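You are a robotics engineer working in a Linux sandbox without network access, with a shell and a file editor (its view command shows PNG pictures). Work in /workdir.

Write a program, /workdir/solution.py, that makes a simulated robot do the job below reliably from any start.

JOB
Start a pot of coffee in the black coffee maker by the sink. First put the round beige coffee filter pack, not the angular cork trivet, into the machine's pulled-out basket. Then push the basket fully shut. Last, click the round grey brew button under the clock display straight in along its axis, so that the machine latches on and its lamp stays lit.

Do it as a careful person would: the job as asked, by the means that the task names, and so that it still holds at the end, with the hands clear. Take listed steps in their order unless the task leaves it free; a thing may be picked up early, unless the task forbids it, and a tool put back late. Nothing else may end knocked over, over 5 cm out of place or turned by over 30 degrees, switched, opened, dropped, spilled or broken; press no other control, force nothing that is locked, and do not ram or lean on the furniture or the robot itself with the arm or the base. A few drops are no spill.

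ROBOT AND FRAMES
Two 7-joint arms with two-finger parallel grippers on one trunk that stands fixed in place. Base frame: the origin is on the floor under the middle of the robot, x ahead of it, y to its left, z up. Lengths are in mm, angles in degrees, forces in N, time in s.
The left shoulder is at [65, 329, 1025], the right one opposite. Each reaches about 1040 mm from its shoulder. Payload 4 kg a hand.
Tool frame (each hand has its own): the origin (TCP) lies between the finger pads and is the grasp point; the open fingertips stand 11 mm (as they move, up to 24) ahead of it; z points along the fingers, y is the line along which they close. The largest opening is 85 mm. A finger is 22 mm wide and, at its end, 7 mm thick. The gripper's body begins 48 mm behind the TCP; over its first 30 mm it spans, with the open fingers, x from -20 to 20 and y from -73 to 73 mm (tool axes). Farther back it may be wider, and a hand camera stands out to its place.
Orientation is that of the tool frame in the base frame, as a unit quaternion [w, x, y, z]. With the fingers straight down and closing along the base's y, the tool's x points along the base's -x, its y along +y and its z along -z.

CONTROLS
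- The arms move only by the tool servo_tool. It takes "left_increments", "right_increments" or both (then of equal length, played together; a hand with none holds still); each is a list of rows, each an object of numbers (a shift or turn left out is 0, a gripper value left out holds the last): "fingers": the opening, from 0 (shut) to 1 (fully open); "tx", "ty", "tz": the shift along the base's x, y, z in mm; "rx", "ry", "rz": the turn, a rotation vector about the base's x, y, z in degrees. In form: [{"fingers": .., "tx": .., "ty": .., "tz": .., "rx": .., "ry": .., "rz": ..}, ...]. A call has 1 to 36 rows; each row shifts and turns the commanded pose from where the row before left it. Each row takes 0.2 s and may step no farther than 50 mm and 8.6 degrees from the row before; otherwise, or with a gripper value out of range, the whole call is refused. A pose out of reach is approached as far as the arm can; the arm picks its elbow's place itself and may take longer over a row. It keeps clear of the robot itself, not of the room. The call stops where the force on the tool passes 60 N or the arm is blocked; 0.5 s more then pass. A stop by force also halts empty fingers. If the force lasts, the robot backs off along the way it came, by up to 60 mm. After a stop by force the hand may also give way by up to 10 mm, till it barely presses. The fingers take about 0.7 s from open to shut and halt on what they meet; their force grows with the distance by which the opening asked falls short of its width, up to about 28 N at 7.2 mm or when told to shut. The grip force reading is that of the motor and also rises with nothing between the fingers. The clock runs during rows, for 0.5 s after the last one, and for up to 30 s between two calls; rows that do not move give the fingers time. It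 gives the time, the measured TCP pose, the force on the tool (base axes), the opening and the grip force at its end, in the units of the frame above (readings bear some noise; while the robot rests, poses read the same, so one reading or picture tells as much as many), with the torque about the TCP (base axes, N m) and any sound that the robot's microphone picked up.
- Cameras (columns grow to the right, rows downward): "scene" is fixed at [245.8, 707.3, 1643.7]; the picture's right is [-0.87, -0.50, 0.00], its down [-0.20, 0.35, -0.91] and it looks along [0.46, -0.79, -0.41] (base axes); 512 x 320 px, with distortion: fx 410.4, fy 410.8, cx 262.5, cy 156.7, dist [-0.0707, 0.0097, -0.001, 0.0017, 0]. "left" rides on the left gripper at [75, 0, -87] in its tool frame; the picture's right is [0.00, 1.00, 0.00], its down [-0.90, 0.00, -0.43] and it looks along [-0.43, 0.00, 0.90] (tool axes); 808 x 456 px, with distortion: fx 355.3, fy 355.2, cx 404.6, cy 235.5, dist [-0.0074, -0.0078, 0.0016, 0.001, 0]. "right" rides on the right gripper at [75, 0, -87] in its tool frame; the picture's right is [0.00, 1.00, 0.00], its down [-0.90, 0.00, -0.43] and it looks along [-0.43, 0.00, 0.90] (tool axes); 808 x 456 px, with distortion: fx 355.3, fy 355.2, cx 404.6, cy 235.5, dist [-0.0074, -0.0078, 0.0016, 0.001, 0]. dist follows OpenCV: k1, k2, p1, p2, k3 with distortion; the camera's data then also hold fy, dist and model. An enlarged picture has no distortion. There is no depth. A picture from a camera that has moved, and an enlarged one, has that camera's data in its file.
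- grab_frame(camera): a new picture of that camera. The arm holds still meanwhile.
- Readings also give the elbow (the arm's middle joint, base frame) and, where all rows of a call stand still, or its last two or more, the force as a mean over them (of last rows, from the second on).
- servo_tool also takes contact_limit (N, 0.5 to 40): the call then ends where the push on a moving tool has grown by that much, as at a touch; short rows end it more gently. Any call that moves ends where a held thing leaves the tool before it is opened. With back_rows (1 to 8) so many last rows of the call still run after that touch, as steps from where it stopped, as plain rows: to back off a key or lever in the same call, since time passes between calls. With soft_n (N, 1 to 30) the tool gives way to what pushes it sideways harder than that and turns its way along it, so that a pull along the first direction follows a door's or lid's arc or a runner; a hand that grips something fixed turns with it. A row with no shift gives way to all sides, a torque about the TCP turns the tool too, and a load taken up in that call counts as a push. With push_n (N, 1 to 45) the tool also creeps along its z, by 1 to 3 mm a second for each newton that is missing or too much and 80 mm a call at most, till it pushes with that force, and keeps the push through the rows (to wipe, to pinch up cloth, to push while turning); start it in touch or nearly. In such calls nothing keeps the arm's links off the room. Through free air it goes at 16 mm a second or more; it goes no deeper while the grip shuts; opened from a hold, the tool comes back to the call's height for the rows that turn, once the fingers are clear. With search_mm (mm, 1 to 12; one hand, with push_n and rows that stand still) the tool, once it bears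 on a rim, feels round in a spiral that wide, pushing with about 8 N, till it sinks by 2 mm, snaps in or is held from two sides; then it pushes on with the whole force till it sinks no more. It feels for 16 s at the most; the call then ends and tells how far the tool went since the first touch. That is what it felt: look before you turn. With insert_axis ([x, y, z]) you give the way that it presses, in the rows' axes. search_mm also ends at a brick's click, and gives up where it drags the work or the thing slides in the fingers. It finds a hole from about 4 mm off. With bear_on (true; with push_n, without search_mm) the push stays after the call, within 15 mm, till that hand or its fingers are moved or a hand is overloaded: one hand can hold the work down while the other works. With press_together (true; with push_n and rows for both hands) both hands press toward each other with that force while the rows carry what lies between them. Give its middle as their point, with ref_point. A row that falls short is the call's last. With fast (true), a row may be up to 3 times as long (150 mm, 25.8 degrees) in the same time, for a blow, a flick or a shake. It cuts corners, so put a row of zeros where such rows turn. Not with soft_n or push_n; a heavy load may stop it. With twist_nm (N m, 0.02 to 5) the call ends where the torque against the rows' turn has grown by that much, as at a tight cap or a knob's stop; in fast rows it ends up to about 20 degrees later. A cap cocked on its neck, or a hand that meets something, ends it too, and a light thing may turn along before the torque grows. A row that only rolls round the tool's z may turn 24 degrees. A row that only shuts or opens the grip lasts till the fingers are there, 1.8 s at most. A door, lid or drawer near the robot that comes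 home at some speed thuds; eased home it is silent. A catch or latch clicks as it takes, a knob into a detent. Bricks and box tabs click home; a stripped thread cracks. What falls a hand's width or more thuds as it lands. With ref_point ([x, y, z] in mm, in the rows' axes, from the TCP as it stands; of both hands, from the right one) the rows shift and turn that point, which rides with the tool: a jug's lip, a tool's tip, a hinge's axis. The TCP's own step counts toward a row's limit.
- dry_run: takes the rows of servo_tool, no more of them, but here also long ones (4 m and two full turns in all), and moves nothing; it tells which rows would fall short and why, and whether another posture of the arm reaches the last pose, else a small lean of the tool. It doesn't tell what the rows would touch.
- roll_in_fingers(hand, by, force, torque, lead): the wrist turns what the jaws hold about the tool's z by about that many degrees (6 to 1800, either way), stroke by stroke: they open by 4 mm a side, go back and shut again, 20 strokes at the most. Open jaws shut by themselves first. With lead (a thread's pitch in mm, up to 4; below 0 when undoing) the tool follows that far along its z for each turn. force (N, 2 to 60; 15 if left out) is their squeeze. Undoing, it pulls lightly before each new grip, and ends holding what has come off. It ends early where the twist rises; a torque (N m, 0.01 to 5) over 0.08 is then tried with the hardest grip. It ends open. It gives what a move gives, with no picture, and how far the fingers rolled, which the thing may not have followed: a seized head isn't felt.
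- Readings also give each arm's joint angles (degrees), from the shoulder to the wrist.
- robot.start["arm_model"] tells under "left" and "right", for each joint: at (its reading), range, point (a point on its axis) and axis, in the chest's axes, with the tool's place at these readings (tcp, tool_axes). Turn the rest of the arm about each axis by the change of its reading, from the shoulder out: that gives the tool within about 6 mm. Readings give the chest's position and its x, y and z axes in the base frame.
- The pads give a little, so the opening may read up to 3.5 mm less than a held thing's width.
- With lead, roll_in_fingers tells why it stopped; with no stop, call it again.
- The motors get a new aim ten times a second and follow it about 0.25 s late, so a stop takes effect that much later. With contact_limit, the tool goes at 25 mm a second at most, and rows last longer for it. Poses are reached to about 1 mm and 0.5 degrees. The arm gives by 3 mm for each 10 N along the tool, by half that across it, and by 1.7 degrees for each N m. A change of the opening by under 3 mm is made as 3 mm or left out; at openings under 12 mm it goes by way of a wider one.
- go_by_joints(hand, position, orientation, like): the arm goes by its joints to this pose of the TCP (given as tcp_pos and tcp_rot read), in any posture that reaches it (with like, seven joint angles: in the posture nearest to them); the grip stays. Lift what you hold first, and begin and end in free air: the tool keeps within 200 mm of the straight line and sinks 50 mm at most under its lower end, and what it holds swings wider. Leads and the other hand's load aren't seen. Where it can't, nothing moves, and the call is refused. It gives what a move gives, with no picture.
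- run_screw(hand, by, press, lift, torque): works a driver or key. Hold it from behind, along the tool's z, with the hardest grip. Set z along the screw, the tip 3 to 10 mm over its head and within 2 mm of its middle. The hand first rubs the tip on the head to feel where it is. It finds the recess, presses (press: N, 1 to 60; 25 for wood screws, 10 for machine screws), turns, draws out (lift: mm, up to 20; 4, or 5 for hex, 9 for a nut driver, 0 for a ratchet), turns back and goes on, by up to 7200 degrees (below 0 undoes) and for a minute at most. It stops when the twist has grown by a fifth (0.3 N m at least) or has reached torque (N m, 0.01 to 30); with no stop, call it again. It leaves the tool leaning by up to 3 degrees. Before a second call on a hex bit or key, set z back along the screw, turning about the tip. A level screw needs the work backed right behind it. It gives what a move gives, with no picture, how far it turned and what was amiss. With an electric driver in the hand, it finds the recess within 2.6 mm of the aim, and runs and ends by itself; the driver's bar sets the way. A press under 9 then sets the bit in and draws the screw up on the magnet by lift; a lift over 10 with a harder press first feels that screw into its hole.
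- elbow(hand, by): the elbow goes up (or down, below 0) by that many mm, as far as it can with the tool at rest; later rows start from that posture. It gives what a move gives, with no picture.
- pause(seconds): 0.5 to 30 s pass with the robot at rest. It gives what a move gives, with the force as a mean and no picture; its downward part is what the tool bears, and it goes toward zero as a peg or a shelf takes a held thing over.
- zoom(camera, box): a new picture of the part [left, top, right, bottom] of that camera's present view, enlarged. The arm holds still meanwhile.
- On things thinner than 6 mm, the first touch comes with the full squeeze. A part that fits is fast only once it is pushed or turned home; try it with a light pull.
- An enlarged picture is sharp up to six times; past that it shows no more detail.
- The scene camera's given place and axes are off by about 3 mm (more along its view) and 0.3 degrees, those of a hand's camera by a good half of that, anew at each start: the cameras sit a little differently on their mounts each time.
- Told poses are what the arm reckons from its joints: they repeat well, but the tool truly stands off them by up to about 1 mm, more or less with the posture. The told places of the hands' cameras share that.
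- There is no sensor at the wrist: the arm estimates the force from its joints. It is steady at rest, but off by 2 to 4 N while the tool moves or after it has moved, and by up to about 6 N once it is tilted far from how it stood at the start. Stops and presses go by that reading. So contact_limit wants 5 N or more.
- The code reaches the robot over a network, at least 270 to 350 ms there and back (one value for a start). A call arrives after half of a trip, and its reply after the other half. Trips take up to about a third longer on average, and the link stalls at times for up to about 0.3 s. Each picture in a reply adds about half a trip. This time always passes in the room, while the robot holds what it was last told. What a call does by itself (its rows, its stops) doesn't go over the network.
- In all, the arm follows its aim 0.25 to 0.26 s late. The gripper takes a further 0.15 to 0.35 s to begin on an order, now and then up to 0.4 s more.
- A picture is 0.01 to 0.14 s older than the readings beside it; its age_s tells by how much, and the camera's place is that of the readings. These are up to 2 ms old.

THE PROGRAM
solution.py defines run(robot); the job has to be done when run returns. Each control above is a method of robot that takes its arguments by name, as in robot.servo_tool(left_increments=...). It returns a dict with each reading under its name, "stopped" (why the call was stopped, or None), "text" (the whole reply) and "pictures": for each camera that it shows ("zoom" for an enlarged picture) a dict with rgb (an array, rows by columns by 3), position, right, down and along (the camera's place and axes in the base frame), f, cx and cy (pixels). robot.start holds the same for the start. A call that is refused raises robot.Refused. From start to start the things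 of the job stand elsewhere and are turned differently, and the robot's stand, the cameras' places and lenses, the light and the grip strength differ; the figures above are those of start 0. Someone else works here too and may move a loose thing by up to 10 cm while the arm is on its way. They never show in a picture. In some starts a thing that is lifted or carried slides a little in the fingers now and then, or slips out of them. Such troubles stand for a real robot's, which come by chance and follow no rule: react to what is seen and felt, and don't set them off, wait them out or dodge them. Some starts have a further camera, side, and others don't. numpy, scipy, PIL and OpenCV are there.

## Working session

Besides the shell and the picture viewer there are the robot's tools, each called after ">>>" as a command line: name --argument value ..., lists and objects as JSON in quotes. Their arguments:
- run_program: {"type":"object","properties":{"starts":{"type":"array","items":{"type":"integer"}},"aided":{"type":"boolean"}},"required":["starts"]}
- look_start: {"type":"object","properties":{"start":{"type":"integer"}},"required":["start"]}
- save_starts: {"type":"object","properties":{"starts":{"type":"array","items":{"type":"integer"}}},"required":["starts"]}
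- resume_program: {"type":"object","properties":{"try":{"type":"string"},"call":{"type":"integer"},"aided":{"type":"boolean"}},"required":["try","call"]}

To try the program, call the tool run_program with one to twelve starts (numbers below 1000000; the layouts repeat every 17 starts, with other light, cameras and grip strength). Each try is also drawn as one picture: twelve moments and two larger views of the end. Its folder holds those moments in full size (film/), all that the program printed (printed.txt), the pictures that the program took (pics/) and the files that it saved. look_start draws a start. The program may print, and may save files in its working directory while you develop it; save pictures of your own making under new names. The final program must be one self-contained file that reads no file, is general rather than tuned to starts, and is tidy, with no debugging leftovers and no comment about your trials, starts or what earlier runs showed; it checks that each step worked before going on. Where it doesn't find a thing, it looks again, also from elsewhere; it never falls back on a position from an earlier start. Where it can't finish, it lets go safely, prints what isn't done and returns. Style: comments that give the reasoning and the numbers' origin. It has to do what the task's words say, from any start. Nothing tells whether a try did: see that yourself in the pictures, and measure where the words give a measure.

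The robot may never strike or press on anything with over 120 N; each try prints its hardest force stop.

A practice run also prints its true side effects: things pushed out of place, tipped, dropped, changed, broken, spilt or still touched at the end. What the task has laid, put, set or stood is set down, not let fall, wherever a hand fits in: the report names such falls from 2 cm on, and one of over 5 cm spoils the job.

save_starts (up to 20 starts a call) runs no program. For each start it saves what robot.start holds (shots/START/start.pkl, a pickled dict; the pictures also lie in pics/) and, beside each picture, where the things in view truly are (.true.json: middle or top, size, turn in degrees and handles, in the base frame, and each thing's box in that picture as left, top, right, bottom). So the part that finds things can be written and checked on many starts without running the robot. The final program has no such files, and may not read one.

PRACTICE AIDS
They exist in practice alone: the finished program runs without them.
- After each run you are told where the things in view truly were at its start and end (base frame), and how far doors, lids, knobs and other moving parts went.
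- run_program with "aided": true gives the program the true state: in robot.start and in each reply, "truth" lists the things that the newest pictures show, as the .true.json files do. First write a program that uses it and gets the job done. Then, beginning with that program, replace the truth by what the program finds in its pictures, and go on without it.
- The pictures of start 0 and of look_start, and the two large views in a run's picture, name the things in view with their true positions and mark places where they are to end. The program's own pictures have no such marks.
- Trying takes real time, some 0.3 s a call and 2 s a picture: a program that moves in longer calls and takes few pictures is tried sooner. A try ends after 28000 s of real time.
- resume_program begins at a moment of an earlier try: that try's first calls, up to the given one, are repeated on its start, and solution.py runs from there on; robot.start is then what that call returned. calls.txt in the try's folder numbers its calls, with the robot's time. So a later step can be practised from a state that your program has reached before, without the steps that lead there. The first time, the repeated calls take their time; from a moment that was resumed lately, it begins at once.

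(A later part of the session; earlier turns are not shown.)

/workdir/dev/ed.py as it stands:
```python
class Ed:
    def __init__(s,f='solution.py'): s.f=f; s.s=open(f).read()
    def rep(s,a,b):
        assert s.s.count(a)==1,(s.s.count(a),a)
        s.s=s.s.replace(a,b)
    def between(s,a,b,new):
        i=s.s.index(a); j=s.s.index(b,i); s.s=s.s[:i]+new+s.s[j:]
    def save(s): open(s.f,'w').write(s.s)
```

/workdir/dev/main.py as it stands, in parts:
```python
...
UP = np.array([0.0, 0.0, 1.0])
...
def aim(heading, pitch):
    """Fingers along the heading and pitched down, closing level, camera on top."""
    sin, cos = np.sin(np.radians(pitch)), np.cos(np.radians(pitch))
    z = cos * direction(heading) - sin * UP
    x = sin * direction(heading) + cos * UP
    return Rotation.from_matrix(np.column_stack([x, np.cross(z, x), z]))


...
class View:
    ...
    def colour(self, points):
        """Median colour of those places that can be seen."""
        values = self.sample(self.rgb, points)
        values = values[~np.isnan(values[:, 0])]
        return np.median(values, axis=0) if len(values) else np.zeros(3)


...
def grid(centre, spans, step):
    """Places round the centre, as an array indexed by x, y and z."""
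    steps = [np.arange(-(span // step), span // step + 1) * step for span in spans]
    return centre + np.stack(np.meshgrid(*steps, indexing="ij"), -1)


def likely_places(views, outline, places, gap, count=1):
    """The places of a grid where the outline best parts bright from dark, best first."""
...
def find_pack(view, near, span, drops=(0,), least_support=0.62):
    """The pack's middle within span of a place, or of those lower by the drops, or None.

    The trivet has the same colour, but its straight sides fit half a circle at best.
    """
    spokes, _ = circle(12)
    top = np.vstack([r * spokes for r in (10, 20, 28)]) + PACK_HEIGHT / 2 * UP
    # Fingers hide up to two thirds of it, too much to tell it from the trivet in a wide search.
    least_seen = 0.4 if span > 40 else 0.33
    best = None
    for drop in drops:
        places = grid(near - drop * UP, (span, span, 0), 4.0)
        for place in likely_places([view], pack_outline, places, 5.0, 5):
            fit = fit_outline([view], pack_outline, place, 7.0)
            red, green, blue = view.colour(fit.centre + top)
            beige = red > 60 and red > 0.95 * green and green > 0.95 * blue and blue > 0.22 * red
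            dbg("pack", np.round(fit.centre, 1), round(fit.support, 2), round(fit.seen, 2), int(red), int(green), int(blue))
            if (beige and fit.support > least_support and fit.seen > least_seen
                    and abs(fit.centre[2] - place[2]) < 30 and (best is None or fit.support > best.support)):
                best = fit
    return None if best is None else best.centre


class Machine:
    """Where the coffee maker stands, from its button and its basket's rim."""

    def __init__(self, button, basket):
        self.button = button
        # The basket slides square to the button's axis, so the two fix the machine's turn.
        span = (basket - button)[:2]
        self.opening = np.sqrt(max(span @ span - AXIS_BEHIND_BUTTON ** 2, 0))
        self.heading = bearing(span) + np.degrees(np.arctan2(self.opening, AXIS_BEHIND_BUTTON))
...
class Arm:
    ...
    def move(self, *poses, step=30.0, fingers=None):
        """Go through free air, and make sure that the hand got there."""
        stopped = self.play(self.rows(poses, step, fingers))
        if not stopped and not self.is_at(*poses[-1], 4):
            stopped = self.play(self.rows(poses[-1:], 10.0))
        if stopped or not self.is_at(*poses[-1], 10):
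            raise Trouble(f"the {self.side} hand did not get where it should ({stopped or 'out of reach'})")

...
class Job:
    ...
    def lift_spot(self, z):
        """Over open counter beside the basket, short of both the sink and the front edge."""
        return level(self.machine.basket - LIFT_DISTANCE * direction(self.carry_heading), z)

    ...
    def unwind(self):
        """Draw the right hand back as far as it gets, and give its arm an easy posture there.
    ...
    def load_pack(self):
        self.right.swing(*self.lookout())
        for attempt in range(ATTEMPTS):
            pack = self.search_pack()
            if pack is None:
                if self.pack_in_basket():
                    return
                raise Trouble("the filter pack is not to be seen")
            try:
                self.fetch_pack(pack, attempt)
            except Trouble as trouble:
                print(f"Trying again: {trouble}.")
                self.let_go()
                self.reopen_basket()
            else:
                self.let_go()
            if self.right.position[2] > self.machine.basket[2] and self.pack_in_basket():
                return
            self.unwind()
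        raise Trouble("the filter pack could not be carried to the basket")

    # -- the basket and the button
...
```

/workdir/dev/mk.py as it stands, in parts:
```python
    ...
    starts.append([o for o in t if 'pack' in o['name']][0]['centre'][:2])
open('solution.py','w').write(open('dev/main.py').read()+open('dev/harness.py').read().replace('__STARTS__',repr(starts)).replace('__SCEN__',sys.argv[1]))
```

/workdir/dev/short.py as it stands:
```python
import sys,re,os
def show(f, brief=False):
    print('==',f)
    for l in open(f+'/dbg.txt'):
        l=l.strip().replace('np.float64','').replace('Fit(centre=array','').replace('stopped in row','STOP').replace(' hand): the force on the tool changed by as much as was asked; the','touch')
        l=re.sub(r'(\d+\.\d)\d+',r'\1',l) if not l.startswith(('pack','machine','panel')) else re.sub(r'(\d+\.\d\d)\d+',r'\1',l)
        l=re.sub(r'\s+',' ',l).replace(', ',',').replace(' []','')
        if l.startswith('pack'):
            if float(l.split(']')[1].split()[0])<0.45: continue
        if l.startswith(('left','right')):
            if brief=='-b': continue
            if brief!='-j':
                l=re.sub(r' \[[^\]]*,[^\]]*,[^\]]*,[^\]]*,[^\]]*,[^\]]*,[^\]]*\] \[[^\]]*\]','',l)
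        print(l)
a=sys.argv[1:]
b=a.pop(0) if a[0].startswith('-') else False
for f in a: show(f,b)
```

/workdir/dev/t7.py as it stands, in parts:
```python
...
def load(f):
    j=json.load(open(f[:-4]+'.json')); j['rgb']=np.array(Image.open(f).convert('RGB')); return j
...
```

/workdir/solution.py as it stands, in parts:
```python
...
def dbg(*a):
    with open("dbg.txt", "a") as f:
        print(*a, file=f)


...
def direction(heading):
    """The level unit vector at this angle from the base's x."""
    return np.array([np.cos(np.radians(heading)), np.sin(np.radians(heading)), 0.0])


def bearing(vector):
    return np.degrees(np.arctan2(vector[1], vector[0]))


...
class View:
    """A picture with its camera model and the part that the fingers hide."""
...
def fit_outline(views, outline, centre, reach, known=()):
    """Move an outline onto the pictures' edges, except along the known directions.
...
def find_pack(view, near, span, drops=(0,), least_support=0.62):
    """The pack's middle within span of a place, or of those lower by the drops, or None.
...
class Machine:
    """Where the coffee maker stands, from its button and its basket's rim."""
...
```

View /tmp/m.png

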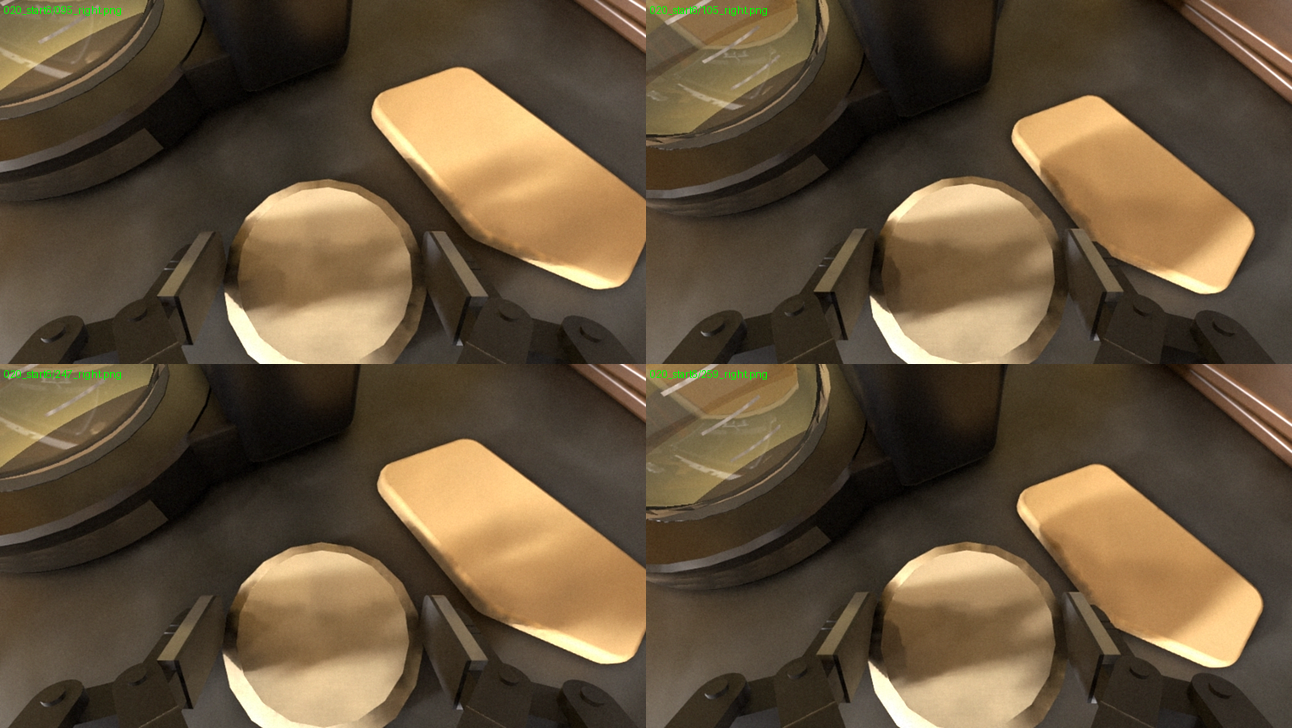

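```bash
cd /workdir && cat > dev/held.py <<'EOF'
import sys,glob,re,json,os,numpy as np
sys.path.insert(0,'dev'); sys.path.insert(0,'.')
from PIL import Image
from scipy.spatial.transform import Rotation
import solution as S
M=np.array([[0,1,0],[-0.9026,0,-0.4305],[-0.4305,0,0.9026]])
def pics(pats=('runs/0*',)):
    for r in sorted(sum((glob.glob(p) for p in pats),[])):
        if int(r[5:8])<8 or not os.path.exists(r+'/dbg.txt'): continue
        L=[]
        for l in open(r+'/dbg.txt'):
            m=re.match(r'right ([\d.]+) \[([^\]]*)\] \[[^\]]*\] ([\d.]+) ([\d.]+)',l)
            if m: L.append((float(m[1]),np.array(m[2].split(),float),float(m[3]),float(m[4])))
        T={int(l.split()[0]):float(l.split()[1]) for l in open(r+'/calls.txt') if l[0].isdigit()}
        for f in sorted(glob.glob(r+'/pics/*_right.png')):
            n=int(os.path.basename(f)[:3])
            j=json.load(open(f[:-4]+'.json'))
            A=np.array([j[k] for k in ('right','down','along')])
            R=Rotation.from_matrix(A.T@M)
            P=np.array(j['position'])-R.apply([75,0,-87])
            c=[x for x in L if np.linalg.norm(x[1]-P)<2.5 and abs(x[0]-T.get(n,T.get(n-1,-99)))<4]
            if n==0 or not c: continue
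            c=min(c,key=lambda x:abs(x[0]-T.get(n,0)+0.4))
            yield f,j,c[1],R,c[2],c[3]
def view(f,j,P,R,w):
    j=dict(j,rgb=np.array(Image.open(f).convert('RGB')))
    ahead = 24 - 13 * (w / 85) ** 2
    boxes = (((-13, 13), (-1, 14), (ahead + 1, ahead - 40)), ((-18, 18), (0, 45), (ahead - 36, -60)))
    return S.View(j,[P + R.apply([[x, side * (w / 2 + y), z] for x in xs for y in ys for z in zs]) for xs, ys, zs in boxes for side in (-1, 1)])
if __name__=='__main__':
    S.dbg=lambda *a:None
    n=0;Z=[]
    for f,j,P,R,w,F in pics():
        if not(70<w<84.6 and F>1.2): continue
        v=view(f,j,P,R,w); o=P-[0,0,8.5]; n+=1
        p=S.find_pack(v,o,16,(0,8,16))
        fit=None if p is None else S.fit_outline([v],S.pack_outline,p,2.0)
        near=S.fit_outline([v],S.pack_outline,o,3.0)
        d=None if p is None else np.r_[(p-o)@S.direction(S.bearing(R.apply([0,0,1]))),(p-o)@R.apply([0,-1,0]),(p-o)[2]]
        if p is None or abs(d[2])>4.5 or abs(d[1])>3.5: print(f[5:],None if p is None else (d.round(1),round(fit.support,2)),'near',(near.centre-o).round(1),round(near.support,2))
        else: Z.append(d)
    print(n,len(Z),np.mean(Z,0).round(1),np.std(Z,0).round(1))
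EOF
python dev/held.py
```

```text
020_start6/pics/137_right.png (array([  3.4,   4.9, -11.5]), np.float64(0.68)) near [ 0.6  1.5 -2.9] 0.97
13 12 [ 0.1  0.2 -2.5] [0.5 1.4 0.8]
```

```bash
cd /workdir && grep grab runs/017_start113/calls.txt | tr '\n' ';'; ls runs/017_start113/pics | grep png | tr '\n' ' '; cat runs/017_start113/pics/017_right.json | head -c 600
```

```text
3 9.9 s grab_frame;5 12.2 s grab_frame;7 15.6 s grab_frame;9 18.8 s grab_frame;13 29.6 s grab_frame;15 33.4 s grab_frame;17 38.1 s grab_frame;19 41.6 s grab_frame;26 54.0 s grab_frame;29 59.4 s grab_frame;37 78.4 s grab_frame;45 100.9 s grab_frame;52 115.8 s grab_frame;54 119.1 s grab_frame;000_left.png 000_right.png 000_scene.png 004_left.png 007_left.png 009_left.png 012_left.png 017_right.png 020_right.png 022_right.png 025_right.png 034_right.png 038_right.png 049_right.png 059_left.png 068_left.png 071_left.png {"position": [506.3, -133.9, 1214.3], "right": [0.0997, -0.995, 0.0073], "down": [-0.9058, -0.0938, -0.4133], "along": [0.4119, 0.0347, -0.9106], "f": 355.3, "cx": 404.6, "cy": 235.5, "fy": 355.2, "dist": [-0.0074, -0.0078, 0.0016, 0.001, 0], "model": "radial", "age_s": 0.041}
```

```bash
cd /workdir && cat > /tmp/e.py <<'EOF'
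import sys; sys.path.insert(0,'dev')
from ed import Ed
e=Ed('dev/held.py')
e.between("        T={int","def view(","""        T=[float(l.split()[1]) for l in open(r+'/calls.txt') if 'grab_frame' in l]
        F=[f for f in sorted(glob.glob(r+'/pics/*.png')) if not os.path.basename(f).startswith('000')]
        if len(T)!=len(F): print('skip',r,len(T),len(F)); continue
        for t,f in zip(T,F):
            if 'right' not in os.path.basename(f): continue
            j=json.load(open(f[:-4]+'.json'))
            R=Rotation.from_matrix(np.array([j[k] for k in ('right','down','along')]).T@M)
            c=[x for x in L if x[0]<=t][-1]
            yield f,j,c[1],R,c[2],c[3]
""")
e.save()
EOF
python /tmp/e.py; python dev/held.py | sed 's/np.float64//; s/array//'
```

```text
008_start2/pics/032_right.png (([ 3.9,  2.3, -6.1]), (0.86)) near [ 3.2  0.1 -1.8] 0.71
008_start2/pics/036_right.png (([ 3.8,  3.3, -6.9]), (0.76)) near [ 3.4  3.7 -6.7] 0.73
008_start3/pics/031_right.png (([  1.3,  -2.4, -15.8]), (0.92)) near [  1.5  -2.3 -15.9] 0.92
008_start3/pics/035_right.png (([  1.4,  -2.4, -17.9]), (1.0)) near [ 0.6  4.1 -2.3] 0.48
009_start13/pics/041_right.png (([ 0.5,  1.7, -6.5]), (0.98)) near [ 0.7  1.6 -6.5] 0.98
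009_start13/pics/045_right.png (([ 0.9,  1.3, -6.7]), (0.98)) near [ 0.7  1.4 -6.7] 0.98
009_start15/pics/031_right.png (([ 2.9,  2. , -4.5]), (0.78)) near [ 2.2  2.7 -4.6] 0.73
009_start15/pics/065_right.png (([ 0.4,  2.2, -4.8]), (0.76)) near [ 0.7  2.2 -4.7] 0.76
009_start15/pics/069_right.png (([ 2.3,  3.1, -7.2]), (0.68)) near [ 0.2  1.8 -2.7] 0.74
009_start3/pics/036_right.png (([ 2. , -2.1, -5.8]), (1.0)) near [ 2.2 -1.9 -5.8] 1.0
009_start9/pics/032_right.png (([ 3.6, -1.3, -5.2]), (0.81)) near [ 3.6 -1.1 -5. ] 0.76
015_start4/pics/072_right.png (([0.8, 0.7, 5.1]), (1.0)) near [0.8 0.6 5.2] 1.0
015_start4/pics/076_right.png (([0.7, 1. , 5.5]), (0.92)) near [0.6 1.  5.4] 0.92
017_start104/pics/034_right.png (([ 1.1, -0. , -4.9]), (0.98)) near [ 1.1  0.1 -4.8] 0.98
017_start104/pics/038_right.png (([ 1.2,  0.2, -4.6]), (1.0)) near [ 1.2  0.3 -4.7] 1.0
017_start111/pics/034_right.png (([ 1.3, -1.3, -5.6]), (1.0)) near [ 1.4 -1.2 -5.6] 1.0
017_start111/pics/038_right.png (([ 0.7, -0.8, -5.1]), (0.89)) near [ 0.8 -0.7 -5.1] 0.89
017_start112/pics/048_right.png (([ 2. ,  4.9, -9.9]), (0.74)) near [-0.3  1.  -1.5] 1.0
skip runs/019_start112 29 4
020_start2/pics/096_right.png (([ 12.8,   3.6, -15.6]), (0.71)) near [ 0.8  3.3 -2.5] 0.92
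020_start2/pics/161_right.png (([ 4.6,  3.1, -5.2]), (0.94)) near [ 3.3  4.4 -5. ] 0.96
020_start2/pics/164_right.png (([ 4.3,  2.6, -4.5]), (0.87)) near [ 3.9  3.  -4.6] 0.87
020_start6/pics/105_right.png (([  3.2,   4.8, -11. ]), (0.67)) near [ 0.5  1.5 -2.6] 0.95
020_start6/pics/137_right.png (([  3.4,   4.9, -11.5]), (0.7)) near [ 0.7  1.6 -3. ] 0.97
020_start6/pics/168_right.png (([  3.7,   5.2, -11.8]), (0.72)) near [ 0.9  2.  -3.5] 1.0
020_start6/pics/198_right.png (([  2.2,   4.9, -10.5]), (0.72)) near [ 0.   1.4 -2.6] 0.98
020_start6/pics/228_right.png (([  3.8,   5.1, -11.6]), (0.71)) near [ 0.9  1.9 -3. ] 1.0
020_start6/pics/259_right.png (([  1.4,   4.7, -11.4]), (0.77)) near [-0.6  0.6 -3.4] 0.97
112 85 [ 1.4  0.1 -0.7] [1.  1.4 2.1]
```

```bash
cd /workdir && cat > /tmp/e.py <<'EOF'
import sys; sys.path.insert(0,'dev')
from ed import Ed
e=Ed('dev/main.py')
e.between("    best = None\n    for drop in drops:","class Machine:",'''    # Where the chamfer is in shade a far-reaching fit may snap to the top face's edge instead,
    # so a short-reaching one from the expected place competes with those from the likely places.
    seeds = [(near, 3.0)]
    for drop in drops:
        places = grid(near - drop * UP, (span, span, 0), 4.0)
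        seeds += [(place, 7.0) for place in likely_places([view], pack_outline, places, 5.0, 5)]
    best = None
    for place, reach in seeds:
        fit = fit_outline([view], pack_outline, place, reach)
        red, green, blue = view.colour(fit.centre + top)
        beige = red > 60 and red > 0.95 * green and green > 0.95 * blue and blue > 0.22 * red
        dbg("pack", np.round(fit.centre, 1), round(fit.support, 2), round(fit.seen, 2), int(red), int(green), int(blue))
        if beige and fit.support > least_support and fit.seen > least_seen and abs(fit.centre[2] - place[2]) < 30:
            best, least_support = fit.centre, fit.support
    return best


''')
e.rep('''        self.unwind()
        right.move((around, aim(machine.heading + 60, 18)), (clear, rotation), fingers=0.0)
''','''        # Coming from above, the wrist passes its stretched pose on the side that doesn't wind it up.
        self.unwind()
        right.move((self.lift_spot(self.carry_height), aim(self.carry_heading, self.carry_pitch)))
        right.move((around, aim(machine.heading + 60, 18)), (clear, rotation), fingers=0.0)
''')
e.save()
EOF
python /tmp/e.py; cp dev/main.py solution.py; python dev/held.py | sed 's/np.float64//; s/array//' | awk '/008|start15|112|020|^[0-9]+ /'; python dev/short.py -j runs/020_start11 | grep ^right | tail -12 | cut -c1-130
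```

```text
008_start2/pics/032_right.png (([ 3.9,  2.3, -6.1]), (0.86)) near [ 3.2  0.1 -1.8] 0.71
008_start2/pics/036_right.png (([ 3.7,  3.4, -6.7]), (0.73)) near [ 3.4  3.7 -6.7] 0.73
008_start3/pics/031_right.png (([  1.3,  -2.4, -15.9]), (0.92)) near [  1.5  -2.3 -15.9] 0.92
008_start3/pics/035_right.png (([  1.4,  -2.4, -17.9]), (1.0)) near [ 0.6  4.1 -2.3] 0.48
009_start15/pics/031_right.png (([ 2.9,  2. , -4.5]), (0.78)) near [ 2.2  2.7 -4.6] 0.73
009_start15/pics/065_right.png (([ 0.4,  2.2, -4.7]), (0.81)) near [ 0.7  2.2 -4.7] 0.76
skip runs/019_start112 29 4
020_start2/pics/161_right.png (([ 4.6,  3.1, -5.2]), (0.94)) near [ 3.3  4.4 -5. ] 0.96
020_start2/pics/164_right.png (([ 4.3,  2.6, -4.5]), (0.87)) near [ 3.9  3.  -4.6] 0.87
112 94 [ 1.4  0.2 -0.9] [0.9 1.4 2. ]
right 132.7 [ 833.7 -101.2 1185.3] [1.3,1.8,-3.1] 85.2 0.2 [19.6,46.8,-1.0,24.3,10.8,68.0,-14.7] [350.0,-232.0,1313.0]
right 135.2 [ 689.6 -116.4 1186.5] [0.0,1.7,-3.0] 85.2 0.1 [24.7,20.8,0.8,69.7,15.5,49.7,-24.2] [198.2,-272.0,1418.0]
right 136.7 [ 689.9 -116.8 1196.8] [-0.3,0.7,-2.2] 85.2 0.0 [29.7,16.5,5.2,80.8,24.8,35.4,-34.0] [167.1,-275.1,1428.0]
right 139.5 [ 525.9 -132.4 1101. ] [0.6,2.6,-2.7] 85.2 0.0 [45.5,0.9,8.8,117.1,57.8,27.7,-75.2] [68.9,-328.1,1445.0]
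right 141.4 [ 526.1 -132.4 1100.7] [-0.4,1.4,-1.7] 85.2 0.1 [45.4,1.1,8.8,116.5,55.9,28.2,-73.7] [70.0,-327.0,1445.2] swing None
right 146.9 [ 739.3 -238.4 1143.3] [2.2,-0.3,-4.0] 0.0 24.8 [-54.2,65.1,-86.0,92.9,176.5,-8.6,-110.5] [272.1,-644.1,1208.0]
right 148.1 [ 750.7 -220.1 1142.4] [2.2,-2.6,-3.7] 0.0 25.7 [-51.2,64.5,-84.6,91.7,175.7,-7.2,-110.0] [287.1,-631.1,1212.0]
right 156.2 [ 829.2 -101.2 1142.7] [0.0,-1.8,-2.3] 0.0 25.7 [-29.8,62.9,-74.1,76.6,155.5,-4.0,-95.3] [378.1,-523.8,1222.0]
right 157.2 [ 831.9 -98.6 1142.8] [0.3,-1.5,-3.8] 0.0 24.8 [-29.3,62.9,-73.8,76.0,155.3,-4.0,-95.3] [379.7,-520.9,1221.9]
right 162.2 [ 834.8 -93.8 1141.8] [-0.5,-3.5,-4.1] 0.0 25.1 [-28.4,63.1,-73.3,75.2,154.5,-4.0,-94.7] [383.0,-515.7,1221.0] STOP 21
right 164.1 [ 821.3 -113.8 1142.8] [1.1,-1.0,-3.0] 0.0 25.1 [-32.0,62.6,-74.9,78.5,154.1,-4.0,-93.3] [369.1,-535.0,1223.9]
right 168.5 [ 739.6 -237.5 1142.7] [3.3,-2.1,-3.4] 0.0 25.5 [-53.9,62.3,-82.1,92.9,150.4,-10.0,-86.6] [269.1,-635.0,1226.0]
```

```bash
cd /workdir && cat > dev/t9.py <<'EOF'
import sys,glob,re,json,os,numpy as np
sys.path.insert(0,'dev'); sys.path.insert(0,'.')
from scipy.spatial.transform import Rotation
import solution as S, held
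for r in sorted(glob.glob('runs/01[357]*')+glob.glob('runs/02*')):
    if not os.path.exists(r+'/dbg.txt'): continue
    txt=open(r+'/dbg.txt').read().split('\n')
    ml=[l for l in txt if l.startswith('machine')]
    if not ml: continue
    arr=lambda l:[np.array([float(x) for x in a.split(',')]) for a in re.findall(r'array\(\[([^\]]*)\]',l)]
    m=S.Machine(*arr(ml[-1])); out=[]
    pl=[l for l in txt if l.startswith('panel')]
    k=0
    for f in sorted(glob.glob(r+'/pics/*_left.png'))[5:]:
        j=json.load(open(f[:-4]+'.json'))
        R=Rotation.from_matrix(np.array([j[q] for q in ('right','down','along')]).T@held.M)
        P=np.array(j['position'])-R.apply([75,0,-87])
        if abs(np.linalg.norm(P-m.button)-150)>6 or k>=len(pl): continue
        m.button=arr(pl[k])[0]; old=float(pl[k].split()[-1]); k+=1
        v=[held.view(f,j,P,R,85)]
        places = m.axis - np.arange(-6, 150, 2.0)[:, None] * m.shutward
        p=S.likely_places(v,S.band_outline,places,2.0)[0]
        fits=[S.fit_outline(v,S.band_outline,p+d*m.shutward,3.0,known=[m.inward]) for d in (0,-6,6)]
        b=max(fits,key=lambda f:f.support)
        out.append('%.1f>%.1f(%.2f)'%(old,(m.axis-b.centre)@m.shutward,b.support))
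    if len(out)>1: print(r[5:],*out)
EOF
python dev/t9.py
```

```text
013_start0 138.7>140.5(0.76) 140.1>140.3(0.74) 140.2>140.2(0.75) 140.5>140.5(0.76) 134.5>140.6(0.75) 134.4>140.3(0.78) -1.0>-1.0(0.80)
013_start1 134.1>139.6(0.73) -0.2>-0.2(0.76)
013_start11 62.6>62.6(0.66) 140.1>140.1(0.79) -0.5>-0.5(0.77)
013_start4 137.0>142.2(0.72) 0.8>0.8(0.74)
013_start8 134.1>139.3(0.70) -0.4>-0.4(0.76)
015_start0 140.2>140.2(0.80) -1.1>-1.1(0.82)
015_start1 134.5>140.5(0.73) 0.3>0.3(0.77)
015_start4 136.8>141.1(0.77) 0.0>0.0(0.73)
017_start112 135.0>139.3(0.73) 139.0>139.0(0.72) 133.6>139.2(0.70)
020_start0 142.0>142.0(0.82) 0.2>0.1(0.80)
020_start11 61.3>61.0(0.62) 139.8>139.8(0.77) -0.4>-0.4(0.76)
020_start12 140.8>140.8(0.74) 0.8>0.8(0.73)
020_start2 135.9>142.1(0.76) 142.0>142.0(0.71) 0.5>0.5(0.69)
020_start6 133.5>139.0(0.77) 132.6>139.0(0.73) 133.2>138.9(0.69) 139.6>139.6(0.77) 139.3>139.4(0.74) 138.8>138.8(0.68) -0.4>-0.4(0.74)
```

```bash
cd /workdir && cat > /tmp/e.py <<'EOF'
import sys; sys.path.insert(0,'dev')
from ed import Ed
e=Ed('dev/main.py')
e.between("            basket = fit_outline(views, band_outline, likely_places(views, band_outline, places, 2.0)[0], 3.0,",'''            dbg("panel"''','''            place = likely_places(views, band_outline, places, 2.0)[0]
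            # The band's edges run mostly along its travel, so a fit can settle a few mm short.
            basket = max((fit_outline(views, band_outline, place + shift * machine.shutward, 3.0, [machine.inward])
                          for shift in (0, -6, 6)), key=lambda fit: fit.support)
''')
e.save()
EOF
python /tmp/e.py; cp dev/main.py solution.py; python -c "import solution"
```

```text
(no output)
```

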